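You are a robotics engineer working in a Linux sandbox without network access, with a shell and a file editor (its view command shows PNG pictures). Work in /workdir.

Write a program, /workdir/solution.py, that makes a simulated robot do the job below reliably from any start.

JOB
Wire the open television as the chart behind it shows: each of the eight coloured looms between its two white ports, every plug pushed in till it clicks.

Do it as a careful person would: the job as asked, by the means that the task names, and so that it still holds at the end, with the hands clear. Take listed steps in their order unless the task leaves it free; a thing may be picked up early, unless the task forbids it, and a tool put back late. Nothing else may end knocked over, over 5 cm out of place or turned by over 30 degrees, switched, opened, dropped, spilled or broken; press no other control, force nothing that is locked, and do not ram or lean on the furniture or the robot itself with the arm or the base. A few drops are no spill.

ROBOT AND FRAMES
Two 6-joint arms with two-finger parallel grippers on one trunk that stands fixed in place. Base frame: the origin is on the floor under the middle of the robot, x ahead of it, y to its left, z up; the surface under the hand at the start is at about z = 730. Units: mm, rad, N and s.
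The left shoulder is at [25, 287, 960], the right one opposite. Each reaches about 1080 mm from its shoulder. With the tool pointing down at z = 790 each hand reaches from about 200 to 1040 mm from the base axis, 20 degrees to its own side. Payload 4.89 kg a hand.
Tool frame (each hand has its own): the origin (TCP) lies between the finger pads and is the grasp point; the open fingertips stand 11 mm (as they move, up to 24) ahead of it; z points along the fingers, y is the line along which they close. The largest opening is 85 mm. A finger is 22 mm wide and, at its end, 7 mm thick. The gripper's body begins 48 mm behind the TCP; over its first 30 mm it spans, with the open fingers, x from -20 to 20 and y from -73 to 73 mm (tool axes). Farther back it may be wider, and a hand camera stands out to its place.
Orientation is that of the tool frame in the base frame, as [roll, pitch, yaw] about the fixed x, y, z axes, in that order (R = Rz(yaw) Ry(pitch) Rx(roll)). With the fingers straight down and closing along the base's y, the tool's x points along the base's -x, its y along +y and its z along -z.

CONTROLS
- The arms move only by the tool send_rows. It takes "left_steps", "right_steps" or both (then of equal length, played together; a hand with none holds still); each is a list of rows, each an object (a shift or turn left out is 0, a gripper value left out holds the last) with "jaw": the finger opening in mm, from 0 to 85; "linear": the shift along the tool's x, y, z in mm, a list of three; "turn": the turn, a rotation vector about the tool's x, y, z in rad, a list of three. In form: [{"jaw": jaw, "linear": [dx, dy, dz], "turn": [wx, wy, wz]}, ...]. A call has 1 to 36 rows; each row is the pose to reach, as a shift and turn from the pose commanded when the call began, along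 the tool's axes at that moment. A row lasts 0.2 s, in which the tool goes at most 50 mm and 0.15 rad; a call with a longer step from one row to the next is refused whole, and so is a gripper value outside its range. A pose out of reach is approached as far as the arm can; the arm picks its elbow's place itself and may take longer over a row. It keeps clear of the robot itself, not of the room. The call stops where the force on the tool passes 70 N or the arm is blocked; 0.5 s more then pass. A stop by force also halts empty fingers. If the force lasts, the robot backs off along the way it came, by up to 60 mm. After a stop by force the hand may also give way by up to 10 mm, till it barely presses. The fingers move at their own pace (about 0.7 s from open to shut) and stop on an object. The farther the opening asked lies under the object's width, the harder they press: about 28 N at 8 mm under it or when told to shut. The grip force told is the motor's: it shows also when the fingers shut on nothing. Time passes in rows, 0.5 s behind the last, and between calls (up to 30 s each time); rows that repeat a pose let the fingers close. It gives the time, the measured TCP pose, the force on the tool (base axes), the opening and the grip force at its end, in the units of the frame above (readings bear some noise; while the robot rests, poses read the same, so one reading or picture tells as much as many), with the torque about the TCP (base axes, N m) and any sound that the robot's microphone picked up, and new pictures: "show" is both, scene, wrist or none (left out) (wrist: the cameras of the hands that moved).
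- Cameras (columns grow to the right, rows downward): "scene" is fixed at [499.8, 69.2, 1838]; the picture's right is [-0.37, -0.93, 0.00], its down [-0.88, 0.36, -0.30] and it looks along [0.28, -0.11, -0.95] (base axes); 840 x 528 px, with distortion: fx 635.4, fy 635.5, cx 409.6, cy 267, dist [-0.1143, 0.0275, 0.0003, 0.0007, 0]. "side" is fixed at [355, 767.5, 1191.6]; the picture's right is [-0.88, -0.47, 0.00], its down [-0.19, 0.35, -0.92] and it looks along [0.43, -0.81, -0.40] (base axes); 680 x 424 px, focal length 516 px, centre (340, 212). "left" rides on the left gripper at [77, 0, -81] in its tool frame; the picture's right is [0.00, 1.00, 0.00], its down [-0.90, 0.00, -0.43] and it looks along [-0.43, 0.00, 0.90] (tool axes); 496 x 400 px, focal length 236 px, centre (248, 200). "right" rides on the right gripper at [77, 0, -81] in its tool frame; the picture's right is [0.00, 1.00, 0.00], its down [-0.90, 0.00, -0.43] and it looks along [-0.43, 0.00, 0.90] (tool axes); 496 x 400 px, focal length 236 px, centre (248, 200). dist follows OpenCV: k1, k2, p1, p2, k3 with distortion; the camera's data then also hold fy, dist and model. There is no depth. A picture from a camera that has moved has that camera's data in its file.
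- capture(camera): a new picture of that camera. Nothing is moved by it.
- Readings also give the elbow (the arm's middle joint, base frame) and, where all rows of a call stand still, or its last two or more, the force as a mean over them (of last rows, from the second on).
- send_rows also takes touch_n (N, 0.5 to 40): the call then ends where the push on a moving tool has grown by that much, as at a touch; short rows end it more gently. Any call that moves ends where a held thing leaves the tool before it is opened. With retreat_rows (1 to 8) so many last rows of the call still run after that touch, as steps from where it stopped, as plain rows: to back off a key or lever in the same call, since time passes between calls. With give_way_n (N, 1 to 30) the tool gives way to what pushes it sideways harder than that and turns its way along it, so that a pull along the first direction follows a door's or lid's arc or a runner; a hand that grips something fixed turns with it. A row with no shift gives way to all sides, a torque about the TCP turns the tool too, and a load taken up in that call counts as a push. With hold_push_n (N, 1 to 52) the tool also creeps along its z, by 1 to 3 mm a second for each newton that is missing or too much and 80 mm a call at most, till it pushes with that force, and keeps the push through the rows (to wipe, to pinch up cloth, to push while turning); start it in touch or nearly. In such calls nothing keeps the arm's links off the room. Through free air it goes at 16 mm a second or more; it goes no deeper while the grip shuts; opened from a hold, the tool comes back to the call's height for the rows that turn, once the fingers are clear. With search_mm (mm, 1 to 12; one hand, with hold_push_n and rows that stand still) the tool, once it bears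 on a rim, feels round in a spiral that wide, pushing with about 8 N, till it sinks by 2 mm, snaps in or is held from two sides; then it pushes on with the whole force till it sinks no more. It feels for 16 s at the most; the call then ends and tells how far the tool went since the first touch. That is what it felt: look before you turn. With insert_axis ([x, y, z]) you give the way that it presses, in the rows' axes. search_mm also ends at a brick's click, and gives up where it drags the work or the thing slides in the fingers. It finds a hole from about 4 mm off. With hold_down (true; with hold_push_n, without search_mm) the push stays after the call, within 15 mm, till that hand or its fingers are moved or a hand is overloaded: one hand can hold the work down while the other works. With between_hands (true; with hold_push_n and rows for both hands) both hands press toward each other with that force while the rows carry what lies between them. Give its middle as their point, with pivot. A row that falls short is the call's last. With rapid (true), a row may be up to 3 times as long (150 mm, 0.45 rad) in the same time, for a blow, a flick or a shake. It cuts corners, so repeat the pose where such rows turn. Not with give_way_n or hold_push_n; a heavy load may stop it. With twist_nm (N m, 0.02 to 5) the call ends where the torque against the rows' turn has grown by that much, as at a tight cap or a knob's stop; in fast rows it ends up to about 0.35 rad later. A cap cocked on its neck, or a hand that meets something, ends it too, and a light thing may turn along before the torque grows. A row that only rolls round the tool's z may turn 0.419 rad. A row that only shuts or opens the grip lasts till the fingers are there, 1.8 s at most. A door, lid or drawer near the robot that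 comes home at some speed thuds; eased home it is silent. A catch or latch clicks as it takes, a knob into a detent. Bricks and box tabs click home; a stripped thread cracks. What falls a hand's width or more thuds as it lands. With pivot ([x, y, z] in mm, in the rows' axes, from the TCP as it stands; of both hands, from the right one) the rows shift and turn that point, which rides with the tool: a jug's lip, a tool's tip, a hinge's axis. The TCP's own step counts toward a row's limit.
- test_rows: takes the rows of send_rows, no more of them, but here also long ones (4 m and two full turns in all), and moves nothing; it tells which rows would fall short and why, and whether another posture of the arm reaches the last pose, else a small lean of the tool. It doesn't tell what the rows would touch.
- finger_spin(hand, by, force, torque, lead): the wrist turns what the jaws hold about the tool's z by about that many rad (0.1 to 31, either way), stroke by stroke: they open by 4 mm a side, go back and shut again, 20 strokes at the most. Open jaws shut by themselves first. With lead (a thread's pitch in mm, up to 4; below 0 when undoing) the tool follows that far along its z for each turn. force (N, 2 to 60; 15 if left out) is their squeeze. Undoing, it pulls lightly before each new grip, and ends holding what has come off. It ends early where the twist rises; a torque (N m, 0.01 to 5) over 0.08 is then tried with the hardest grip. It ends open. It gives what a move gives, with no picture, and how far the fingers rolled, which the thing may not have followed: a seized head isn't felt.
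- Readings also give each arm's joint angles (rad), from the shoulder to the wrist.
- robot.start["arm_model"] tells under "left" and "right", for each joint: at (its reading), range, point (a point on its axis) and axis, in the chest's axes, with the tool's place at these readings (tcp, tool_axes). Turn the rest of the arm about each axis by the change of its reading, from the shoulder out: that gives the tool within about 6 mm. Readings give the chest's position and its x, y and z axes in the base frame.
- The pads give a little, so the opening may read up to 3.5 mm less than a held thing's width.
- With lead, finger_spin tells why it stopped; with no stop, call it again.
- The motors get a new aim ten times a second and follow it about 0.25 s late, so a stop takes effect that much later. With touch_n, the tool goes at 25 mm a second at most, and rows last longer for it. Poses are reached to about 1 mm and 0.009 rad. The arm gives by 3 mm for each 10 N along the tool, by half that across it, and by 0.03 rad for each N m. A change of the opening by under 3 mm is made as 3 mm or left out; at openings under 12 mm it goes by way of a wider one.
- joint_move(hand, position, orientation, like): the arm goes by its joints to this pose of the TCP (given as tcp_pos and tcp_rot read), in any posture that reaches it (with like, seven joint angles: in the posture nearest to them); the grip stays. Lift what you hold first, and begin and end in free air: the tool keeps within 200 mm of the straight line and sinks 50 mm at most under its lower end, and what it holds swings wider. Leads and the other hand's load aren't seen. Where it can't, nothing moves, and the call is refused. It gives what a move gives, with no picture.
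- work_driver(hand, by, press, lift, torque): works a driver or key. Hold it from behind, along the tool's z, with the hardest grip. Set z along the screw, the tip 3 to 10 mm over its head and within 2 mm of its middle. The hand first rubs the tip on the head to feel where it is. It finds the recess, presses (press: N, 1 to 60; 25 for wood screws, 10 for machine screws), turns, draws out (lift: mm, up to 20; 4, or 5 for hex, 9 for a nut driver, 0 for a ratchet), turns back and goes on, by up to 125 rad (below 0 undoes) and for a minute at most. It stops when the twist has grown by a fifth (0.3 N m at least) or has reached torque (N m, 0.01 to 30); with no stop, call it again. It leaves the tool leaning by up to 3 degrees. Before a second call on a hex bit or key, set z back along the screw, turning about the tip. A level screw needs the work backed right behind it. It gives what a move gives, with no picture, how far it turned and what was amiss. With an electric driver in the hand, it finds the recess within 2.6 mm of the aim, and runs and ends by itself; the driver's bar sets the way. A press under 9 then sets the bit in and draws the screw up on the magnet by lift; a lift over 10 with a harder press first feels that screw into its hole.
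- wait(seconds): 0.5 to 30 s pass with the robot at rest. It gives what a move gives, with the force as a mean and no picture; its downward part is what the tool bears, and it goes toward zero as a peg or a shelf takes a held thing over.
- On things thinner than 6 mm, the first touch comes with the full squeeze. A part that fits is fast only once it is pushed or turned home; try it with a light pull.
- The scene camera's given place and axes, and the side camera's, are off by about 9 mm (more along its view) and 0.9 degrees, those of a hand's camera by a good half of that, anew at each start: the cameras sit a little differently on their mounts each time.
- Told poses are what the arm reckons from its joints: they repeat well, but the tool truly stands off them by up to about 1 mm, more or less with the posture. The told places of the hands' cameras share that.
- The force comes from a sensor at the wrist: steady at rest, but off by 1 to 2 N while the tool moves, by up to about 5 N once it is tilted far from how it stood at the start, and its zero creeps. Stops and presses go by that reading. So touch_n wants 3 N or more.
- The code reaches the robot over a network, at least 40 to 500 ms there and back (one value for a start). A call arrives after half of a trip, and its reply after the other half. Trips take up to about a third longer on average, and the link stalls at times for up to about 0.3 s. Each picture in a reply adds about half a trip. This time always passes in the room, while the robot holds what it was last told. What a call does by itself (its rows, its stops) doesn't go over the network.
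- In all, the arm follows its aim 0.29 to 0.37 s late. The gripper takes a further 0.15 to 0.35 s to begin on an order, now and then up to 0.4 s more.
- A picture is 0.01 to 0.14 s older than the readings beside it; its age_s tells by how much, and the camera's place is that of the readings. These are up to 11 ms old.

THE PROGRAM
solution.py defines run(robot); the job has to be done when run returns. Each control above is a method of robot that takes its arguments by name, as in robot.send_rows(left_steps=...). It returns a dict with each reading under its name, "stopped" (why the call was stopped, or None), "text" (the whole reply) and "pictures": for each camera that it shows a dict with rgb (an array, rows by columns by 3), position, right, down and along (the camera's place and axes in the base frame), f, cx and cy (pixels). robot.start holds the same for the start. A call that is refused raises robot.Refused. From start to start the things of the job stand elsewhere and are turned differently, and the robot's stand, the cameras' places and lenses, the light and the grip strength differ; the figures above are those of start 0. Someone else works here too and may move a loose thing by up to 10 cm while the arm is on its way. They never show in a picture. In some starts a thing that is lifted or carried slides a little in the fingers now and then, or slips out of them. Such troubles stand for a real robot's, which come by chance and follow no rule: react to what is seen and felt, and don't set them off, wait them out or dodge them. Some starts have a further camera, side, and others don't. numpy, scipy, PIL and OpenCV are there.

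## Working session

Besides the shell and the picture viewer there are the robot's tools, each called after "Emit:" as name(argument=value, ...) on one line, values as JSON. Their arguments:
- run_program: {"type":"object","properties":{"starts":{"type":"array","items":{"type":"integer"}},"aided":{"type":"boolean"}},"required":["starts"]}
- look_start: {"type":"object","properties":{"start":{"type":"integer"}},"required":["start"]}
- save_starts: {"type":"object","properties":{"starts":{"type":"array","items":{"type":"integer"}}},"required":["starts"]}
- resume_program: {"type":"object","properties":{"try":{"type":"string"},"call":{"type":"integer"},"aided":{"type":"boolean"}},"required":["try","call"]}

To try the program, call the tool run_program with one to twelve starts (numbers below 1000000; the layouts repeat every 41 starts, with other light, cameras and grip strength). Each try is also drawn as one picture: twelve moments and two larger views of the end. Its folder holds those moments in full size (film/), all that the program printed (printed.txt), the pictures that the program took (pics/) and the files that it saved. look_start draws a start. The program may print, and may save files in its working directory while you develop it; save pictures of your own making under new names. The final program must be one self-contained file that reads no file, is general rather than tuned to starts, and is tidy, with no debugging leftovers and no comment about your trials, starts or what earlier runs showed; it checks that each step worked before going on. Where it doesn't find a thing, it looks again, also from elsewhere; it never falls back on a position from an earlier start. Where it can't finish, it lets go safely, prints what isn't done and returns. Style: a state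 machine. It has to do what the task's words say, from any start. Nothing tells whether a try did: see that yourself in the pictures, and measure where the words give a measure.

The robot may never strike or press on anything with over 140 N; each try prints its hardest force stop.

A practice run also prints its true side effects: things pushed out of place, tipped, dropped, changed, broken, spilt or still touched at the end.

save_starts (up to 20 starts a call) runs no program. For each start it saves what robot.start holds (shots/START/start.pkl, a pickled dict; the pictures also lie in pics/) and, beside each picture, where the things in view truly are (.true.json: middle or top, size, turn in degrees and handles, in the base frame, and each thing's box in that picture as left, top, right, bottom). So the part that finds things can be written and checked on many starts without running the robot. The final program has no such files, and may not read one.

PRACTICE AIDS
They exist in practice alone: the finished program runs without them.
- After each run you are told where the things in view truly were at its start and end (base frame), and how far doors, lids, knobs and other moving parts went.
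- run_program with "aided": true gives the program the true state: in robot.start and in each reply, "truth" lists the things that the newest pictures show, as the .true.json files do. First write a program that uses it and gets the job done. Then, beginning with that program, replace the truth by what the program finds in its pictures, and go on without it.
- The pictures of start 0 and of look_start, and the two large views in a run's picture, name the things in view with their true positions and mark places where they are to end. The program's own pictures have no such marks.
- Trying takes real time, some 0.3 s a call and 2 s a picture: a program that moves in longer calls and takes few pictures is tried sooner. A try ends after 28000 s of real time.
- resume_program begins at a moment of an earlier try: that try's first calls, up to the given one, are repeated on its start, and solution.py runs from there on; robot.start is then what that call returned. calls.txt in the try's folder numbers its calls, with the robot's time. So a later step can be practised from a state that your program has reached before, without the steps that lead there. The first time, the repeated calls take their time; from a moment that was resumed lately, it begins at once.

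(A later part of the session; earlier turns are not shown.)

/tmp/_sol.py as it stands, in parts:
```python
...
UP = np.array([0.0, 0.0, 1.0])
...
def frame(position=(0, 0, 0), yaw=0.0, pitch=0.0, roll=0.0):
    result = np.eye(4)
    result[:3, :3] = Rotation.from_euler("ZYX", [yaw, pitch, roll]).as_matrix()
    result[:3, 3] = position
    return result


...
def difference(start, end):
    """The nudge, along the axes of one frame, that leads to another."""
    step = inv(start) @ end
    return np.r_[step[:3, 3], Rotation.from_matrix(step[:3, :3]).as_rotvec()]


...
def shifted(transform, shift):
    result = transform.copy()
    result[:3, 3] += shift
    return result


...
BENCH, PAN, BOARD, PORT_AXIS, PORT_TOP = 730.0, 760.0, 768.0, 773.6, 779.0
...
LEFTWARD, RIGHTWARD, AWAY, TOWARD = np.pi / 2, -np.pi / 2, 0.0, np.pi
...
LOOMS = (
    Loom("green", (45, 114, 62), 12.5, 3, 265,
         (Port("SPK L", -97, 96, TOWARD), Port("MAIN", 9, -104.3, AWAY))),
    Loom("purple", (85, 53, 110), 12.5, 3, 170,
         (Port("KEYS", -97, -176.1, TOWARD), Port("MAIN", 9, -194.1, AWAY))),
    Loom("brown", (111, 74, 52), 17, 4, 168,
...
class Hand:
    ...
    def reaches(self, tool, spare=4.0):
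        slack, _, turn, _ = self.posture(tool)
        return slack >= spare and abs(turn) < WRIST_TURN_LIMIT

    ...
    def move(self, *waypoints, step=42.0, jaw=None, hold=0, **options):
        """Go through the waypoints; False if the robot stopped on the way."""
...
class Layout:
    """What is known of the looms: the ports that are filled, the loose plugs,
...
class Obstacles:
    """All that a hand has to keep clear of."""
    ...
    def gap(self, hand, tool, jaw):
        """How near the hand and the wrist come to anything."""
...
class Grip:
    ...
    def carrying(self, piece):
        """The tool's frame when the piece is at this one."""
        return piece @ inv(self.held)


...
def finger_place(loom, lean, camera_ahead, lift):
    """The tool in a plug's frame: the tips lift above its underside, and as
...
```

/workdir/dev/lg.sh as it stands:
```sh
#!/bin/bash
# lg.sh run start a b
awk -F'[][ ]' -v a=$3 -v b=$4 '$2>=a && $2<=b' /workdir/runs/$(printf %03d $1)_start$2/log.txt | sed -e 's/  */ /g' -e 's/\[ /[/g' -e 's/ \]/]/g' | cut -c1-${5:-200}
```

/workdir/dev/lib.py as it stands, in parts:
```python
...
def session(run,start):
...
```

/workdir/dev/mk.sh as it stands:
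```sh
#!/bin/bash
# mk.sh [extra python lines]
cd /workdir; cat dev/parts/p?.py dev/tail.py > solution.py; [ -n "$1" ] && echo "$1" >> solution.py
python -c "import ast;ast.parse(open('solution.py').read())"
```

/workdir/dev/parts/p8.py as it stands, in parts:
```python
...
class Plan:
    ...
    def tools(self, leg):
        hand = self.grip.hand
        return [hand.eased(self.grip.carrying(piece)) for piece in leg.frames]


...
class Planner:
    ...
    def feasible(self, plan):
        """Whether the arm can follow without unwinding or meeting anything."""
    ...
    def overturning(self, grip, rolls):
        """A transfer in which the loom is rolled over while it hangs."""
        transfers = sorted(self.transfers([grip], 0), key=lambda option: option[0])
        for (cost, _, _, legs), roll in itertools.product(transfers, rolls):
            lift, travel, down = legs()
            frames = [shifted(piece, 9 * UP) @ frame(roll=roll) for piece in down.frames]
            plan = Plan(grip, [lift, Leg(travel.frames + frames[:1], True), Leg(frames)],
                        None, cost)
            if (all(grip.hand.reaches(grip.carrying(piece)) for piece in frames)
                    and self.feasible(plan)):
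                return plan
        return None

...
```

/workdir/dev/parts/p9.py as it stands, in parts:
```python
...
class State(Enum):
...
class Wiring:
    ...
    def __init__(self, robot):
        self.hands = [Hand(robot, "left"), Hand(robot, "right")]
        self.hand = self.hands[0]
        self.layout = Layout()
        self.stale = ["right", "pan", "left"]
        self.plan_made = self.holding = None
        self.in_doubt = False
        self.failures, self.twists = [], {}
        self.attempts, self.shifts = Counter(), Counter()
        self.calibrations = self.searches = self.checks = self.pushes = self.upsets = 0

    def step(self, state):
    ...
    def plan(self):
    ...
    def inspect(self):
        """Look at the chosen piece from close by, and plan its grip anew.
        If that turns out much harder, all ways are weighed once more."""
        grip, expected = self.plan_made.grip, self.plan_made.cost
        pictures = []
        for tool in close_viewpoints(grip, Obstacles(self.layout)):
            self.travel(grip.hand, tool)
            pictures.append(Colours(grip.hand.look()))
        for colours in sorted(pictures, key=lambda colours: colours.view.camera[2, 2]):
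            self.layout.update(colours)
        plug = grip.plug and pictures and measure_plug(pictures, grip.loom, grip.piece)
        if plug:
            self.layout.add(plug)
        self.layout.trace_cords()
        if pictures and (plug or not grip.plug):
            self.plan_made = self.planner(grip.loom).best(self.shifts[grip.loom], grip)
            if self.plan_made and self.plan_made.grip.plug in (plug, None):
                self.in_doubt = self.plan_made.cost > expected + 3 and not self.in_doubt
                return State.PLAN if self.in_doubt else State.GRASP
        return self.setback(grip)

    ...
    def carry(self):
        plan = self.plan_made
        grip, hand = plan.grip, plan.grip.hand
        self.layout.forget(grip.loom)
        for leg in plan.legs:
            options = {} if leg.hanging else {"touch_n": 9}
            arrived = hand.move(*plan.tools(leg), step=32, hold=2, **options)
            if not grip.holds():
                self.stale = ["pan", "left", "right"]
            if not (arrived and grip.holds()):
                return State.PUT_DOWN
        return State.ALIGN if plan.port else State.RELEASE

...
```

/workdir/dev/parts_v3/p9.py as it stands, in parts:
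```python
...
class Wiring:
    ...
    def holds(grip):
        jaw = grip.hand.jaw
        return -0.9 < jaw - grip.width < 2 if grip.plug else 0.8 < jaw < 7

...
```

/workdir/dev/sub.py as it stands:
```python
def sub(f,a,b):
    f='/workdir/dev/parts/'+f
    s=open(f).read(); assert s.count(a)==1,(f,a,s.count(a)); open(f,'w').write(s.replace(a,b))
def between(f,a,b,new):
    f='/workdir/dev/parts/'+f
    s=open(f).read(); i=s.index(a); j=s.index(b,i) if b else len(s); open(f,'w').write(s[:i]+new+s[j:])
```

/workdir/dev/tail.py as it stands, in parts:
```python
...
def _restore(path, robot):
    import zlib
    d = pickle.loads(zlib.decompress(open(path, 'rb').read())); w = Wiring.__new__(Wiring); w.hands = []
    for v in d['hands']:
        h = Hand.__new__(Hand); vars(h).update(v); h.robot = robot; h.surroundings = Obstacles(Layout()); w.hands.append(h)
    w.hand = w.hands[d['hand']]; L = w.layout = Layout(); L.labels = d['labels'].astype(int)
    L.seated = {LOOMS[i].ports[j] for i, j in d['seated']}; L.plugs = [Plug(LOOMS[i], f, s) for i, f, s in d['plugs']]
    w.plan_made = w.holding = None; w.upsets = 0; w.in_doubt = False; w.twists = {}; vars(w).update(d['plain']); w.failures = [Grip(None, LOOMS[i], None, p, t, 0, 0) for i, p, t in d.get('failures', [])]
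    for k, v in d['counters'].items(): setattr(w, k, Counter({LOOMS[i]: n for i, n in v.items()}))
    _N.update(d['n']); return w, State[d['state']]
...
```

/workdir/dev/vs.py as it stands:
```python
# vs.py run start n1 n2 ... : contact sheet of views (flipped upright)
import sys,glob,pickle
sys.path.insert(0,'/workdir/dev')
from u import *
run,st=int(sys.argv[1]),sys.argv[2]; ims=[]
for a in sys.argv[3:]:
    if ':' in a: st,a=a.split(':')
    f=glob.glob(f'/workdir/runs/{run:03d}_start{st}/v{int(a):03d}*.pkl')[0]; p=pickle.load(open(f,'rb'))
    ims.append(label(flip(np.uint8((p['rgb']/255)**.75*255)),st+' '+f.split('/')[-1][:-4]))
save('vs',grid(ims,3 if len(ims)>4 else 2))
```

```bash
cd /workdir/dev; python - <<'E'
from sub import *
sub('p8.py','shifted(piece, 9 * UP) @ frame(roll=roll)','shifted(piece, 12 * UP) @ frame(roll=roll)')
sub('p8.py','''            if (all(grip.hand.reaches(grip.carrying(piece)) for piece in frames)
                    and self.feasible(plan)):
''','''            tools = [grip.carrying(piece) for piece in frames]
            if (all(map(grip.hand.reaches, tools)) and self.feasible(plan)
                    and self.obstacles.gap(grip.hand, tools[-1], grip.jaw) > 9):
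''')
sub('p9.py','''                self.in_doubt = self.plan_made.cost > expected + 3 and not self.in_doubt
                return State.PLAN if self.in_doubt else State.GRASP
''','''                self.doubts = (self.doubts + 1) % 3 if self.plan_made.cost > expected + 3 else 0
                return State.PLAN if self.doubts else State.GRASP
''')
sub('p9.py','''        self.in_doubt = False
''','')
sub('p9.py','''        self.calibrations = self.searches = self.checks = self.pushes = self.upsets = 0
''','''        self.calibrations = self.searches = self.checks = 0
        self.doubts = self.pushes = self.upsets = 0
''')
between('p9.py','''            options = {} if leg.hanging''','''        return State.ALIGN if plan.port''','''            tools, options = plan.tools(leg), {} if leg.hanging else {"touch_n": 9}
            hand.move(*tools, step=32, hold=2, **options)
            if not grip.holds():
                self.stale = ["pan", "left", "right"]
                return State.PUT_DOWN
            if hand.stopped and norm(difference(hand.tool, tools[-1])[:3]) > 12:
                return State.PUT_DOWN
''')
E
sed -i 's/w.in_doubt = False/w.doubts = 0/' tail.py
cat > t1.py <<'E'
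from lib import *
H,view=session(20,123); O=Obstacles(Layout())
for x in (-60,-35):
  for y in (-150,-120,-90,-60,-30,0):
    g=frame((x,y,PAN+6+12),RIGHTWARD)@frame(roll=0.95); T=g@finger_place(LOOMS[0],0,False,0)
    print(x,y,T[:3,3].round(),O.gap(H['right'],T,25.5).round(1),O.gap(H['right'],T,16).round(1),H['right'].reaches(T),H['left'].reaches(T))
E
python t1.py; ./lg.sh 23 56 505 600 170 | grep -v "held\|plugs\|view\|touch6\|touch4"| grep -E "plan|!!|measured|touch9|INSERT"
```

```text
-60 -150 [ -75. -141.  789.] 0.0 0.0 True True
-60 -120 [ -75. -111.  789.] 0.0 0.0 True True
-60 -90 [-75. -81. 789.] 0.0 0.0 True True
-60 -60 [-75. -51. 789.] 0.0 0.0 True True
-60 -30 [-75. -21. 789.] 0.0 0.0 True True
-60 0 [-75.   9. 789.] 0.0 3.8 True True
-35 -150 [ -50. -141.  789.] 0.0 0.0 True True
-35 -120 [ -50. -111.  789.] 0.0 0.0 True True
-35 -90 [-50. -81. 789.] 3.3 5.2 True True
-35 -60 [-50. -51. 789.] 3.3 5.2 True True
-35 -30 [-50. -21. 789.] 3.3 5.2 True True
-35 0 [-50.   9. 789.] 3.3 5.2 True True
[508 1446s] plan red l cord [89. 256. 732.][-178.7 0. 0.] tool[158. -32. 0.] jaw22 b0.00 gc3.4 -> [59. 274. -179.] lay-179 c8.5
[513 1460s] plan red l cord [107. 254.1 732.][169.8 0. 0.] tool[-10. 32. -0.] jaw13 b0.00 gc3.0 -> [56. 285. 170.] lay170 c8.3
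[519 1485s] l 8 touch9 [52.6 285.5 758.] [-10. 31.7 -0.5] F [-0. 0.1 1.2] jaw 0.7 
[519 1485s] !! 519:shift(red)
[529 1507s] plan red l cord [12.5 269.4 732.][-139.5 0. 0.] tool[-139. -0. 0.] jaw13 b0.00 gc0.3 -> [-17. 287. -139.] lay-139 c7.5
[533 1516s] plan red l cord [14. 269.4 732.][-139. 0. 0.] tool[-139. -0. 0.] jaw13 b0.00 gc0.3 -> [-16. 287. -139.] lay-139 c7.5
[538 1530s] l 7 touch9 [-15.6 287.4 756.3] [-139.2 -0. -0.1] F [-0.9 0.1 0.1] jaw 2.3 
[538 1530s] !! 538:shift(red)
[548 1554s] plan red r plug [-49.4 268.2 735.][-153.1 -0. 0.] tool[27. 10. 0.] jaw35 b0.62 gc0.2 -> MAIN lay-34 c5.5
[553 1567s] measured ('[-49.4 268.9 735.9][-153.1 3.8 -1.2]', 1.63, 'TRUE d[0.2 0.1 -0.9] yaw207.0 tilt90')
[553 1567s] plan red r plug [-49.4 268.9 735.9][-153.1 3.8 0.] tool[27. 4. 0.] jaw35 b0.78 gc0.0 -> MAIN lay-34 c5.3
[561 1601s] r 30 touch9 [106.3 -48.1 807.] [90. -0.3 -2.7] F [-1.3 -2.2 0.3] jaw 22.0 
[564 1605s] INSERT 10 
[574 1630s] plan red l plug [-37.7 39. 765.][159. 0. 0.] tool[-21. 0. 0.] jaw35 b0.47 gc0.5 -> [38. -9. 90.] lay159 c14.9
[578 1643s] measured ('[-37.3 41.5 767.2][162.8 8.3 7.6]', 1.69, 'TRUE d[0.2 0.5 -0.2] yaw163.0 tilt85')
[578 1643s] plan red l plug [-37.3 41.5 767.2][162.8 8.3 0.] tool[-17. 8. -0.] jaw35 b0.54 gc0.8 -> [39. -7. 94.] lay163 c15.9
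[584 1659s] l 18 touch9 [-28.8 34.7 806.9] [-22.3 -0. 1.] F [-4.5 1.3 -0.7] jaw 22.0 the force on the tool changed by as much as was as
[584 1659s] !! 584:CARRY>PUT_DOWN(red)
[591 1682s] plan red r plug [-26.5 25.3 765.][140.6 -0. 0.] tool[141. 30. 0.] jaw35 b0.19 gc6.2 -> POWER lay141 c6.2
[595 1691s] measured ('[-29.1 25.5 775.2][142.9 -5.8 -2.1]', 1.65, 'TRUE d[0.1 -1.5 -0.2] yaw143.0 tilt96')
[595 1691s] plan red r plug [-29.1 25.5 775.2][142.9 -5.8 0.] tool[143. 36. 0.] jaw35 b0.54 gc1.9 -> POWER lay143 c1.9
```

```bash
cd /workdir/dev; ./lg.sh 20 56 740 1263 150 | grep -E "\] plan|!!|INSERT|out " | awk '{ if ($3=="plan") {p=$0} else {if (p) print p; p=""; print}}' | head -90
```

```text
[741 2019s] plan red r plug [-14. -32.9 764.8][-169.1 8.4 0.] tool[12. 18. -6.] jaw35 b0.46 gc1.2 -> MAIN lay-169 c1.2
[750 2041s] INSERT 9 
[760 2066s] plan orange r plug [31.4 -391.6 735.][15.5 -2. -0.] tool[15. -8. 0.] jaw30 b0.57 gc0.2 -> MAIN lay-50 c2.5
[771 2104s] INSERT 10 
[784 2133s] plan orange r plug [-33.7 86.1 763.9][133.3 1.2 0.] tool[133. -1. 0.] jaw30 b0.39 gc0.8 -> POWER lay133 c0.8
[792 2154s] !! INJECTED DROP [49. 62. 818.] 0.0
[792 2154s] !! 792:CARRY>RELEASE(orange)
[806 2183s] !! 806:PLAN>SURVEY(orange)
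[813 2199s] !! 813:PLAN>SURVEY(orange)
[850 2283s] plan orange r cord [68.9 20.5 762.][62.5 0. 0.] tool[62. -0. 0.] jaw13 b0.00 gc1.0 -> [85. -10. 97.] lay62 c7.5
[855 2298s] !! 855:shift(orange)
[864 2320s] plan orange l cord [79.3 35.5 762.][123.4 0. 0.] tool[123. -32. 0.] jaw13 b0.00 gc1.6 -> [77. -24. 123.] lay123 c11.2
[869 2337s] !! 869:shift(orange)
[878 2360s] plan orange r plug [51.6 22.3 769.4][144.1 13.7 0.] tool[144. -14. 0.] jaw30 b0.00 gc5.0 -> POWER lay144 c5.0
[882 2373s] !! 882:GRASP>TURN_OVER(orange)
[891 2397s] plan orange r plug [83.1 32.6 768.5][125.3 11.1 0.] tool[125. -11. 0.] jaw30 b0.00 gc5.0 -> POWER lay125 c5.2
[895 2410s] !! 895:GRASP>TURN_OVER(orange)
[904 2434s] plan orange r plug [63.6 28.8 768.5][139.6 9.3 0.] tool[140. -9. 0.] jaw30 b0.00 gc6.2 -> POWER lay140 c6.2
[908 2447s] !! 908:GRASP>TURN_OVER(orange)
[918 2474s] plan orange l plug [97.6 31.8 768.7][115.3 6.4 0.] tool[115. -36. -0.] jaw30 b0.07 gc7.5 -> POWER lay115 c7.7
[922 2487s] !! 922:GRASP>TURN_OVER(orange)
[932 2514s] plan orange r plug [63.6 34.4 768.8][125.2 13.5 0.] tool[125. -13. 0.] jaw30 b0.00 gc6.2 -> POWER lay125 c6.3
[936 2526s] !! 936:GRASP>TURN_OVER(orange)
[945 2549s] plan orange r plug [52.8 27.3 768.6][135.8 14.9 0.] tool[136. -15. 0.] jaw30 b0.00 gc8.6 -> POWER lay136 c8.6
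[949 2561s] !! 949:GRASP>TURN_OVER(orange)
[959 2588s] plan orange r plug [13. 0.6 771.4][167.3 18.7 0.] tool[167. -19. 0.] jaw30 b0.00 gc5.4 -> POWER lay167 c5.4
[963 2600s] !! 963:GRASP>TURN_OVER(orange)
[973 2622s] plan orange r ends [58.9 33.2 770.1][137.4 0. 0.] tool[-133. -0. 0.] jaw34 b0.00 gc6.3 -> [-20. -10. 137.] lay137 c16.5
[978 2645s] !! 978:shift(orange)
[986 2663s] plan orange r ends [-6.2 -9.1 767.8][163.6 0. 0.] tool[74. -0. 0.] jaw34 b0.00 gc1.5 -> [-25. -39. 95.] lay164 c14.0
[992 2683s] !! 992:GRASP>SURVEY(orange)
[998 2695s] plan orange r ends [-1.7 -0.7 768.5][159.1 0. 0.] tool[-111. -0. 0.] jaw34 b0.00 gc4.3 -> [50. 29. 159.] lay159 c17.0
[1004 2721s] !! 1004:shift(orange)
[1013 2742s] plan orange l plug [48.1 39.4 767.4][121.5 0.9 0.] tool[128. -30. 13.] jaw30 b0.32 gc4.2 -> POWER lay122 c4.2
[1019 2756s] !! 1019:GRASP>SURVEY(orange)
[1027 2777s] plan orange l plug [48.1 39.1 768.9][121.6 -0.7 0.] tool[131. -37. 14.] jaw25 b0.24 gc10.8 -> POWER lay122 c10.8
[1033 2793s] !! 1033:GRASP>SURVEY(orange)
[1041 2815s] plan orange l plug [47.9 38.7 768.3][122.6 1.5 0.] tool[123. -31. 0.] jaw30 b0.30 gc9.9 -> POWER lay123 c11.0
[1047 2831s] !! 1047:GRASP>SURVEY(orange)
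[1055 2853s] plan orange l plug [47.8 39.3 769.][123.2 0.2 0.] tool[123. -39. 0.] jaw30 b0.27 gc12.4 -> [77. 21. 123.] lay123 c26.5
[1062 2875s] !! 1062:GRASP>SURVEY(orange)
[1070 2896s] plan orange l plug [47.6 39.2 768.8][123.2 0.2 0.] tool[123. -39. -0.] jaw30 b0.24 gc15.6 -> POWER lay123 c16.9
[1077 2918s] !! 1077:GRASP>SURVEY(orange)
[1085 2938s] plan orange l plug [48.2 39.5 768.7][121.8 -0.6 0.] tool[128. -29. 13.] jaw30 b0.24 gc15.9 -> POWER lay122 c16.0
[1091 2954s] !! 1091:GRASP>SURVEY(orange)
[1098 2970s] plan blue r plug [19.4 -277.2 734.9][-170.8 2.2 0.] tool[9. 2. 0.] jaw35 b0.70 gc0.0 -> PANEL lay-88 c1.2
[1109 3012s] INSERT 11 
[1122 3038s] plan blue r plug [-31.3 107.2 763.9][106.5 -0.1 0.] tool[106. 0. 0.] jaw30 b0.62 gc0.4 -> MAIN lay106 c1.3
[1130 3060s] !! 1130:ALIGN>PUT_DOWN(blue)
[1139 3081s] plan blue r plug [-30.9 -76.2 771.6][-11.3 -13.1 0.] tool[-13. 4. -11.] jaw35 b0.41 gc1.6 -> MAIN lay-11 c2.1
[1148 3103s] INSERT 12 
[1153 3130s] !! 1153:INSERT>ALIGN(blue)
[1155 3132s] !! 1155:ALIGN>PUT_DOWN(blue)
[1164 3153s] plan blue r plug [-0.3 -51.8 765.2][-61.4 -0.5 0.] tool[-61. 0. 11.] jaw35 b0.39 gc2.3 -> MAIN lay-61 c2.8
[1169 3177s] !! 1169:GRASP>TURN_OVER(blue)
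[1174 3190s] plan blue r plug [-1.7 -43. 765.][-29.2 -0. 0.] tool[-29. -10. 0.] jaw35 b0.62 gc1.4 -> MAIN lay-29 c2.0
[1178 3196s] !! 1178:INSPECT>SURVEY(blue)
[1184 3208s] plan blue r ends [-4.8 -38.2 771.7][-20.2 0. 0.] tool[70. -0. 0.] jaw34 b0.00 gc3.9 -> [-52. -115. -20.] lay-20 c10.7
[1189 3229s] !! 1189:CARRY>PUT_DOWN(blue)
[1198 3245s] plan blue r plug [-51.1 -114.2 771.][-38.9 -8.6 -0.] tool[140. 1. 6.] jaw35 b0.70 gc0.5 -> MAIN lay-39 c0.9
[1203 3263s] !! 1203:GRASP>TURN_OVER(blue)
[1211 3279s] plan blue r plug [-56.2 -115.6 777.8][-45.8 -25.6 0.] tool[-46. 16. 0.] jaw35 b0.00 gc6.8 -> MAIN lay-46 c6.8
[1215 3291s] !! 1215:GRASP>TURN_OVER(blue)
[1223 3304s] plan blue r plug [-57.1 -116.5 777.][-51. -22.7 -0.] tool[129. -13. 0.] jaw30 b0.00 gc8.0 -> MAIN lay-51 c8.0
[1228 3324s] !! 1228:GRASP>TURN_OVER(blue)
[1237 3344s] plan blue r plug [-37.5 -150.2 774.][-68.2 5. -0.] tool[-68. 14. -0.] jaw35 b0.00 gc5.8 -> MAIN lay-68 c5.8
[1241 3355s] !! 1241:GRASP>TURN_OVER(blue)
[1250 3374s] plan blue r plug [-47.2 -142.4 772.9][-75. 5.4 0.] tool[-75. 4. 0.] jaw35 b0.00 gc6.5 -> MAIN lay-75 c7.0
[1254 3388s] !! 1254:GRASP>TURN_OVER(blue)
```

```bash
cd /workdir/dev; python - <<'E'
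from sub import *
sub('p8.py','shifted(piece, 12 * UP) @ frame(roll=roll)','shifted(piece, 18 * UP) @ frame(roll=roll)')
sub('p8.py','''            tools = [grip.carrying(piece) for piece in frames]
            if (all(map(grip.hand.reaches, tools)) and self.feasible(plan)
                    and self.obstacles.gap(grip.hand, tools[-1], grip.jaw) > 9):
''','''            if all(map(grip.hand.reaches, map(grip.carrying, frames))) and self.feasible(plan):
''')
E
./lg.sh 20 56 1118 1170 170 | grep -v "plugs\|held 0.5"
```

```text
[1118 3031s] view 298 r [20. -290. 880.]
[1118 3031s] PLAN 12 
[1118 3031s] plan blue r plug [-31.3 105.4 765.][105.2 0. 0.] tool[105. -0. 0.] jaw35 b0.47 gc0.5 -> MAIN lay105 c0.7
[1118 3031s] INSPECT 12 
[1120 3035s] view 299 r [-44. 174. 826.]
[1122 3038s] view 300 r [-16. 70. 835.]
[1122 3038s] measured ('[-31.3 107.2 763.9][106.5 -0.1 0.4]', 1.6, 'TRUE d[0.2 -2.2 1.1] yaw106.0 tilt90')
[1122 3038s] plan blue r plug [-31.3 107.2 763.9][106.5 -0.1 0.] tool[106. 0. 0.] jaw30 b0.62 gc0.4 -> MAIN lay106 c1.3
[1122 3038s] GRASP 12 
[1123 3042s] r 3 [-29.2 99. 825.3] [106.4 0.1 0.2] F [-0.2 -2.2 0.] jaw 30.4 
[1124 3044s] r 3 touch6 [-28.7 99.1 795.2] [106.5 0.1 -0.3] F [-1.3 -1.6 0.2] jaw 30.4 
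[1125 3046s] r 2 touch4 [-28.7 98.9 785.] [106.5 0.1 0.2] F [-0.1 -1.8 0.] jaw 30.4 
[1126 3048s] r 4 [-28.6 98.9 785.2] [106.5 0.1 0.2] F [-0.3 -1.8 0.1] jaw 22.0 
[1127 3048s] view 301 r [-29. 99. 785.]
[1127 3048s] held 3 [0.28 -0.81 -0.25 -0.59 0.82 -0.1] 0.54 TRUE d[0.4 -1.8 1.4] yaw106.0 tilt90
[1127 3048s] CARRY 12 
[1128 3056s] r 27 touch9 [15.8 -22.9 814.4] [-57.3 0.7 0.] F [-1. -1.5 -0.7] jaw 22.0 
[1129 3060s] r 9 touch9 [32.1 -48.9 809.6] [-89.7 1.1 0.3] F [-1.4 -1.8 -0.1] jaw 22.0 
[1129 3060s] ALIGN 12 
[1130 3060s] view 302 r [32. -49. 810.]
[1130 3060s] held 3 [2.15 0.29 -2.15 -0.19 -5.63 0.53] 0.68 TRUE d[1.2 2.2 3.7] yaw-89.0 tilt91
[1130 3060s] register [-0.28 0.31 -1.17 -0.05 -0.08 -0.07] 49 0.86
[1130 3060s] !! 1130:ALIGN>PUT_DOWN(blue)
[1130 3060s] PUT_DOWN 12 
[1131 3068s] r 12 touch8 [-42.7 -88.3 789.6] [-55.6 -1.8 0.5] F [-0.6 -0.8 6.1] jaw 22.0 
[1131 3068s] RELEASE 12 
[1132 3071s] r 4 [-42.7 -88. 791.] [-55.6 -1.7 0.5] F [-1.1 -1.7 -0.4] jaw 28.1 
[1133 3072s] r 2 [-43.4 -89.1 831.8] [-55.6 -1.9 0.1] F [-0.9 -1.9 -0.9] jaw 28.1 
[1133 3072s] SURVEY 12 ['pan', 'pan']
[1135 3075s] view 303 r [0. -0. 890.]
[1135 3075s] PLAN 12 
[1135 3075s] plan blue r plug [-29.3 -78.8 765.][-10.9 -0. 0.] tool[-11. 0. 0.] jaw35 b0.47 gc0.5 -> MAIN lay-11 c0.8
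[1135 3075s] INSPECT 12 
[1137 3078s] view 304 r [39. -98. 825.]
[1139 3081s] view 305 r [-54. -79. 816.]
[1139 3081s] measured ('[-30.9 -76.2 771.6][-11.3 -13.1 -14.6]', 1.42, 'TRUE d[-0. 0.2 1.4] yaw-15.0 tilt103')
[1139 3081s] plan blue r plug [-30.9 -76.2 771.6][-11.3 -13.1 0.] tool[-13. 4. -11.] jaw35 b0.41 gc1.6 -> MAIN lay-11 c2.1
[1139 3081s] GRASP 12 
[1140 3086s] r 3 [-39.1 -61.9 831.4] [-13.1 3.6 -11.1] F [0. -1.8 -0.7] jaw 34.7 
[1141 3088s] r 2 touch6 [-40.1 -67.5 802.2] [-13.6 3.6 -11.1] F [-0.3 -2.4 -0.4] jaw 34.7 
[1142 3090s] r 2 touch4 [-41.3 -69.6 792.9] [-13.1 3.1 -11.3] F [-0.1 -2. 0.5] jaw 34.7 
[1143 3092s] r 4 [-41.4 -69.5 792.9] [-13.1 3.1 -11.3] F [-0.3 -2. 0.4] jaw 22.3 
[1144 3092s] view 306 r [-41. -70. 793.]
[1144 3092s] held 3 [0.34 -0.88 -0.43 -3.93 -0.65 -0.06] 0.65 TRUE d[-0.2 0.4 1.5] yaw-15.0 tilt103
[1144 3092s] CARRY 12 
[1145 3099s] r 26 touch9 [31.7 -51.4 811.7] [-90.7 -10.1 0.7] F [-1.3 -1.6 -0.7] jaw 22.3 
[1145 3099s] ALIGN 12 
[1146 3099s] view 307 r [32. -51. 812.]
[1146 3099s] held 3 [0.81 -0.24 -1.19 -1.32 -2.45 -0.3] 0.76 TRUE d[0.9 0.6 2.3] yaw270.0 tilt90
[1146 3099s] register [0.28 0.26 -1.31 -0.02 -0.16 -0.06] 62 0.84
[1147 3102s] r 2 touch6 [31.8 -52.1 798.2] [-90.7 -11.2 0.9] F [-1.4 -1.5 3.9] jaw 22.3 
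[1148 3103s] r 2 [31.3 -54.1 797.6] [-90.9 -11.3 0.6] F [0.7 0.4 6.] jaw 22.3 
[1148 3103s] INSERT 12 
[1149 3108s] r 28 touch22 [31.2 -57.1 797.7] [-90.7 -13. 0.4] F [0. -1. 0.8] jaw 22.0 the force on the tool changed by as much as was as
[1150 3125s] r 3 hold_22 searc2.5 [30. -60.2 801.] [-90.1 -12.6 2.7] F [-7. -1.1 1.6] jaw 22.0 uch: [-1.3, -2.9, 3.4]
[1151 3127s] r 5 touch40 [33.8 -52.3 800.5] [-90.7 -10.8 1.4] F [-0.3 -3.9 7.5] jaw 22.0 
[1152 3129s] r 3 touch40 [32.9 -51.3 800.] [-90.7 -10.9 1.5] F [2.3 -3.6 14.5] jaw 22.0 
[1153 3130s] r 2 touch20 [28.3 -50. 801.2] [-91. -11.6 -0.1] F [-0.2 -2.7 -0.4] jaw 22.0 
[1153 3130s] !! 1153:INSERT>ALIGN(blue)
[1153 3130s] ALIGN 12 
[1154 3130s] view 308 r [28. -50. 801.]
[1154 3130s] held 3 [-0.16 -0.18 -4.15 -0.27 8.2 -0.11] 0.7 TRUE d[0.5 0.7 2.5] yaw269.0 tilt77
[1154 3130s] register [0.08 0.33 -1.24 0.04 -0.01 -0.03] 60 0.72
[1155 3132s] r 3 touch6 [30.4 -50.8 799.2] [-90.9 -6.1 0.3] F [-0.2 -2.2 -0.1] jaw 22.0 the force on the tool changed by as much as was as
[1155 3132s] !! 1155:ALIGN>PUT_DOWN(blue)
[1155 3132s] PUT_DOWN 12 
[1156 3138s] r 12 touch8 [-23.9 -49.6 790.2] [-56.4 -3. 1.4] F [-0.6 -1.3 5.7] jaw 22.0 
[1156 3138s] RELEASE 12 
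[1157 3141s] r 4 [-23.8 -49.5 790.7] [-56.4 -3. 1.4] F [-0.5 -1.6 -0.6] jaw 28.1 
[1158 3142s] r 2 [-25.7 -50.1 832.2] [-56.5 -2.9 1.4] F [-1.4 -2.3 -0.4] jaw 28.1 
[1158 3142s] SURVEY 12 ['pan', 'pan']
[1160 3145s] view 309 r [1. 1. 890.]
[1160 3145s] PLAN 12 
[1160 3145s] plan blue r plug [1.9 -54.9 765.][-51.7 -0. 0.] tool[129. 10. -6.] jaw35 b0.47 gc0.9 -> MAIN lay-52 c2.0
[1160 3145s] INSPECT 12 
[1162 3151s] view 310 r [-36. -11. 837.]
[1164 3153s] view 311 r [22. -79. 811.]
[1164 3153s] measured ('[-0.3 -51.8 765.2][-61.4 -0.5 4.7]', 1.18, 'TRUE d[1.4 -3.2 3.8] yaw-55.0 tilt91')
[1164 3153s] plan blue r plug [-0.3 -51.8 765.2][-61.4 -0.5 0.] tool[-61. 0. 11.] jaw35 b0.39 gc2.3 -> MAIN lay-61 c2.8
[1164 3153s] GRASP 12 
[1165 3165s] r 36 [-8. -55.5 824.2] [-23.1 2.3 8.1] F [-0.6 -2.1 -0.4] jaw 35.3 
[1166 3167s] r 6 [-15.4 -50.7 826.6] [-61.4 0.6 11.5] F [-1.2 -1.8 -0.6] jaw 35.3 
[1167 3170s] r 3 touch6 [-10.9 -46.4 797.6] [-61.2 0.6 11.5] F [-0.3 -1.5 -0.2] jaw 35.3 
[1168 3171s] r 2 touch4 [-8.3 -46. 787.3] [-61.6 0.3 11.5] F [-1.2 -1.4 0.1] jaw 35.3 
[1169 3177s] r 4 [-7.3 -45.6 792.] [-61.6 0.4 11.9] F [0.7 -1.2 1.3] jaw 9.5 the held thing left the tool; the commanded pose i
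[1169 3177s] !! 1169:GRASP>TURN_OVER(blue)
[1169 3177s] TURN_OVER 12 
[1170 3184s] r 17 touch8 [-30.5 -17.4 787.8] [7. 0.1 -54.3] F [2.1 -2.2 -0.2] jaw 10.1 
[1170 3184s] RELEASE 12 
```

```bash
cd /workdir/dev; ./lg.sh 20 56 1127 1130 170 | grep held; for d in ../runs/01[789]* ../runs/020*; do grep -B8 "ALIGN>PUT_DOWN" $d/log.txt | grep -E "held|register|touch6|!!" | sed -e 's/  */ /g' -e 's/\[ /[/g' | cut -c1-130 | sed "s|^|${d:8:3}/${d:17} |"; done
```

```text
[1127 3048s] held 0.5 [0.13 -0.78 -0.05 -0.1 0.82 -0.02] 0.57 TRUE d[0.3 -1.6 1.2] yaw106.0 tilt90
[1127 3048s] held 3 [0.28 -0.81 -0.25 -0.59 0.82 -0.1] 0.54 TRUE d[0.4 -1.8 1.4] yaw106.0 tilt90
[1130 3060s] held 0.5 [-0.09 0.2 0.23 -0.1 -2.69 0.93] 0.66 TRUE d[1.3 -0.1 1.3] yaw-89.0 tilt91
[1130 3060s] held 3 [2.15 0.29 -2.15 -0.19 -5.63 0.53] 0.68 TRUE d[1.2 2.2 3.7] yaw-89.0 tilt91
020/43 [382 909s] !! 382:INSERT>ALIGN(yellow)
020/43 [383 909s] held 0.5 [0.37 -0.26 -0.16 0.06 0.52 -0.14] 0.23 
020/43 [383 909s] held 3 [-0.37 -0.37 -0.61 0.12 3.96 -0.09] 0.23 
020/43 [383 909s] register [-0.38 -0.5 0.25 -0.06 -0.09 -0.07] 59 0.86
020/43 [384 911s] l 2 touch6 [-74.5 -95.8 802.7] [0.9 7.6 -0.7] F [-0.1 0.7 0.2] jaw 12.8 the force on the tool changed by as much as was
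020/43 [384 911s] !! 384:ALIGN>PUT_DOWN(yellow)
020/50 [442 1085s] !! 442:INSERT>ALIGN(pink)
020/50 [443 1085s] held 0.5 [0.55 -0.23 -0.57 -0.22 1.96 -0.39] 0.68 TRUE d[1.2 -0.4 -0.5] yaw179.0 tilt86
020/50 [443 1085s] held 3 [-0.84 -0.32 -1.82 -0.85 6.77 -1.15] 0.82 TRUE d[-0.2 -0.5 0.7] yaw179.0 tilt86
020/50 [443 1085s] register [-0.29 -0.26 -0.47 0.06 -0.06 0.05] 59 0.85
020/50 [444 1087s] r 2 touch6 [-72.8 37.3 799. ] [-0.8 9.4 6.9] F [-0.1 -0.6 1.6] jaw 17.1 the force on the tool changed by as much as wa
020/50 [444 1087s] !! 444:ALIGN>PUT_DOWN(pink)
020/50 [553 1389s] !! 553:INSERT>ALIGN(orange)
020/50 [554 1389s] held 0.5 [-0.04 -0.19 0.13 0.05 -1.07 -0.45] 0.59 TRUE d[0.7 0.1 -0.4] yaw90.0 tilt93
020/50 [554 1389s] held 3 [-0.2 -0.17 0.36 0.18 -1.3 -0.38] 0.59 TRUE d[0.7 0.3 -0.7] yaw90.0 tilt93
020/50 [554 1389s] register [0. 0.12 -0.05 -0.01 -0. -0. ] 1 1.0
020/50 [554 1389s] !! 554:ALIGN>PUT_DOWN(orange)
020/56 [1130 3060s] held 0.5 [-0.09 0.2 0.23 -0.1 -2.69 0.93] 0.66 TRUE d[1.3 -0.1 1.3] yaw-89.0 tilt91
020/56 [1130 3060s] held 3 [2.15 0.29 -2.15 -0.19 -5.63 0.53] 0.68 TRUE d[1.2 2.2 3.7] yaw-89.0 tilt91
020/56 [1130 3060s] register [-0.28 0.31 -1.17 -0.05 -0.08 -0.07] 49 0.86
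020/56 [1130 3060s] !! 1130:ALIGN>PUT_DOWN(blue)
020/56 [1153 3130s] !! 1153:INSERT>ALIGN(blue)
020/56 [1154 3130s] held 0.5 [-0.3 -0.3 -0.27 0.25 -0.09 -0.57] 0.37 TRUE d[0.6 0.6 -1.4] yaw269.0 tilt77
020/56 [1154 3130s] held 3 [-0.16 -0.18 -4.15 -0.27 8.2 -0.11] 0.7 TRUE d[0.5 0.7 2.5] yaw269.0 tilt77
020/56 [1154 3130s] register [0.08 0.33 -1.24 0.04 -0.01 -0.03] 60 0.72
020/56 [1155 3132s] r 3 touch6 [30.4 -50.8 799.2] [-90.9 -6.1 0.3] F [-0.2 -2.2 -0.1] jaw 22.0 the force on the tool changed by as much a
020/56 [1155 3132s] !! 1155:ALIGN>PUT_DOWN(blue)
```

```bash
cd /workdir/dev; python vs.py 20 56 301 302 303 306 307 308; cat heldstat.py
```

```text
import re,glob,sys,numpy as np
R=[]
for run in sys.argv[1:]:
  for d in sorted(glob.glob(f'/workdir/runs/{int(run):03d}_*')):
    if d.endswith('015_start12'): continue
    st='';prev=None;n=0
    for l in open(d+'/log.txt'):
        m=re.match(r'\[(\d+) (\d+)s\] (.*)',re.sub(r'\s+',' ',l.strip()))
        if not m: continue
        c,t,b=m.groups()
        if re.match(r'[A-Z_]+ \d',b):
            st=b.split()[0]; n=0 if st=='GRASP' else n+(st=='INSERT')
        if b.startswith('held'):
            x=[np.array(v.split(),float) for v in re.findall(r'\[(.*?)\]',b)]; met=float(b.split(']')[1].split()[0])
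            if b.startswith('held 3') and len(x)>1 and len(prev[0])>1:
                R.append((met-prev[1],f"{d[-11:]} {c} {st[0]}{n} {prev[1]:.2f} {met:.2f} firm{np.linalg.norm(prev[0][1]):.1f} slid{np.linalg.norm(x[1]):.1f} dx{x[0][0]:.1f} dz{x[0][2]:.1f} p{x[0][4]:.0f} {b.split()[-1]}"))
            prev=(x,met)
print(len(R))
for r in sorted(R,reverse=True):
    if r[0]>0.095: print('%.2f'%r[0],r[1])
```

View /workdir/v/vs.png

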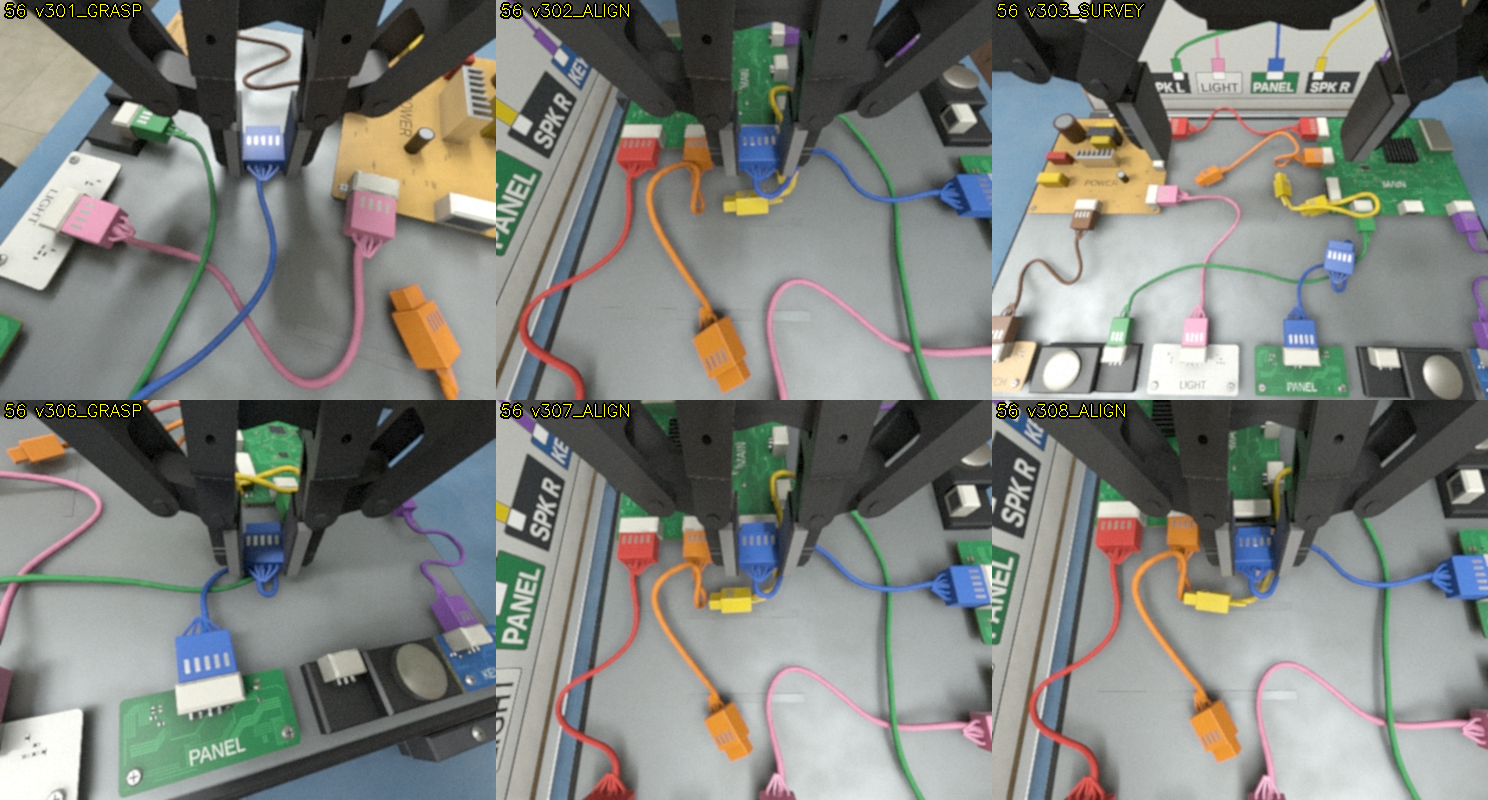

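```bash
cd /workdir/dev; ls ../runs/020_start56/s08[5-9]*; ./mk.sh "RESUME='/workdir/runs/020_start123/s0063_PLAN.pk'; STOP = lambda w, state: _N['t']>700 or len(w.layout.seated)>=1 and state is State.SURVEY"
```

```text
../runs/020_start56/s0857_SURVEY.pk
../runs/020_start56/s0859_PLAN.pk
../runs/020_start56/s0871_SURVEY.pk
../runs/020_start56/s0874_PLAN.pk
../runs/020_start56/s0885_SURVEY.pk
../runs/020_start56/s0887_PLAN.pk
../runs/020_start56/s0898_SURVEY.pk
```

Emit:
resume_program(try="020_start123", call=63, aided=true)

```text
start 123: the program ran to its end; ended at 282 s after 49 calls; force stops 0; side effects: none; picture: runs/024_start123/film.png
truly, at the start (base frame, mm): red loom middle [734.0, 220.0, 732.0]; red plug middle [643.0, 243.0, 735.0], turned 75.0 degrees; red plug middle [825.0, 196.0, 735.0], turned -105.0 degrees; orange loom middle [709.0, -483.0, 732.0]; orange plug middle [627.0, -438.0, 735.0], turned 61.0 degrees; orange plug middle [792.0, -528.0, 735.0], turned -119.0 degrees; pink loom middle [750.0, 332.0, 732.0]; pink plug middle [657.0, 318.0, 735.0], turned 98.0 degrees; pink plug middle [844.0, 345.0, 735.0], turned -82.0 degrees; brown loom middle [828.0, 402.0, 732.0]; brown plug middle [745.0, 387.0, 735.0], turned 100.0 degrees; brown plug middle [911.0, 417.0, 735.0], turned -80.0 degrees; blue loom middle [920.0, -361.0, 732.0]; blue plug middle [836.0, -319.0, 735.0], turned 65.0 degrees; blue plug middle [1003.0, -405.0, 735.0], turned -118.0 degrees; green loom middle [867.0, 303.0, 732.0]
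truly, at the end (base frame, mm): red loom middle [734.0, 220.0, 732.0]; red plug middle [643.0, 243.0, 735.0], turned 75.0 degrees; red plug middle [825.0, 196.0, 735.0], turned -105.0 degrees; orange loom middle [709.0, -483.0, 732.0]; orange plug middle [627.0, -438.0, 735.0], turned 61.0 degrees; orange plug middle [792.0, -528.0, 735.0], turned -119.0 degrees; pink loom middle [750.0, 332.0, 732.0]; pink plug middle [657.0, 318.0, 735.0], turned 98.0 degrees; pink plug middle [844.0, 345.0, 735.0], turned -82.0 degrees; brown loom middle [828.0, 402.0, 732.0]; brown plug middle [745.0, 387.0, 735.0], turned 100.0 degrees; brown plug middle [911.0, 417.0, 735.0], turned -80.0 degrees; blue loom middle [920.0, -361.0, 732.0]; blue plug middle [836.0, -319.0, 735.0], turned 65.0 degrees; blue plug middle [1003.0, -405.0, 735.0], turned -118.0 degrees; green loom middle [725.0, -76.0, 764.0]
seated 1 sim 282s real 181s cpu 19s 69:INSPECT>PLAN(green) 75:INSPECT>PLAN(green) 85:GRASP>TURN_OVER(green) 85:TURN_OVER>CARRY(green) 88:shift(green)
```

```bash
cd /workdir/dev; ./mk.sh "RESUME='/workdir/runs/020_start56/s0874_PLAN.pk'; STOP = lambda w, state: _N['t']>3100
def HOOK(w, state): w.attempts[LOOMS[3]] = 99"
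```

```text
(no output)
```

Emit:
resume_program(try="020_start56", call=874, aided=true)

```text
start 56: the program ran to its end; ended at 3103 s after 291 calls; force stops 0; side effects: none; picture: runs/025_start56/film.png
truly, at the start (base frame, mm): red loom middle [952.0, 135.0, 732.0]; red plug middle [858.0, 125.0, 735.0], turned 96.0 degrees; red plug middle [1045.0, 145.0, 735.0], turned -84.0 degrees; orange loom middle [774.0, -532.0, 732.0]; orange plug middle [683.0, -555.0, 735.0], turned 105.0 degrees; orange plug middle [865.0, -507.0, 735.0], turned -75.0 degrees; pink loom middle [830.0, 215.0, 733.0]; pink plug middle [740.0, 190.0, 737.0], turned 105.0 degrees; pink plug middle [921.0, 242.0, 735.0], turned -74.0 degrees; brown loom middle [795.0, 366.0, 732.0]; brown plug middle [729.0, 314.0, 735.0], turned 128.0 degrees; brown plug middle [862.0, 417.0, 735.0], turned -52.0 degrees; blue loom middle [945.0, -378.0, 732.0]; blue plug middle [852.0, -393.0, 735.0], turned 99.0 degrees; blue plug middle [1038.0, -363.0, 735.0], turned -81.0 degrees; green loom middle [806.0, 184.0, 732.0]
truly, at the end (base frame, mm): red loom middle [954.0, -103.0, 768.0]; red plug middle [941.0, -181.0, 775.0], turned -178.0 degrees; red plug middle [941.0, -36.0, 773.0], turned 0.0 degrees; orange loom middle [933.0, -140.0, 776.0]; orange plug middle [998.0, -96.0, 742.0], turned 119.0 degrees; orange plug middle [904.0, -183.0, 773.0], turned 175.0 degrees; pink loom middle [824.0, -82.0, 766.0]; pink plug middle [743.0, -75.0, 773.0], turned 90.0 degrees; pink plug middle [859.0, -36.0, 774.0], turned 0.0 degrees; brown loom middle [790.0, 55.0, 768.0]; brown plug middle [837.0, 35.0, 773.0], turned -90.0 degrees; brown plug middle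 [743.0, 72.0, 773.0], turned 90.0 degrees; blue loom middle [827.0, -128.0, 769.0]; blue plug middle [745.0, -151.0, 774.0], turned 96.0 degrees; blue plug middle [874.0, -109.0, 772.0], turned -135.0 degrees; green loom middle [792.0, -118.0, 766.0]
seated 13 sim 3102s real 1101s cpu 86s 878:INSPECT>SURVEY(orange) 936:CARRY>PUT_DOWN(blue) 940:RELEASE>VERIFY(blue) 952:VERIFY>SURVEY(blue) 954:PLAN>SURVEY(blue) 961:PLAN>SURVEY(blue) 1023:CARRY>PUT_DOWN(blue) 1046:INSERT>ALIGN(blue) 1047:ALIGN>PUT_DOWN(blue) 1063:shift(blue) 1078:ALIGN>PUT_DOWN(blue) 1088:INSPECT>PLAN(blue) 1092:INSPECT>SURVEY(blue) 1113:INSERT>ALIGN(blue) 1120:INSERT>PUT_DOWN(blue) 1130:INSPECT>SURVEY(blue) 1136:INSPECT>SURVEY(blue) 1138:PLAN>SURVEY(blue) 1149:INSPECT>SURVEY(blue) 1159:GRASP>TURN_OVER(blue)
```

```bash
cd /workdir/dev; ./mk.sh "STOP = lambda w, state: _N['t']>3000"; tail -2 ../solution.py; awk 'length>100' parts/p?.py
```

```text
    log('END', s); print(s[:900])
STOP = lambda w, state: _N['t']>3000
```

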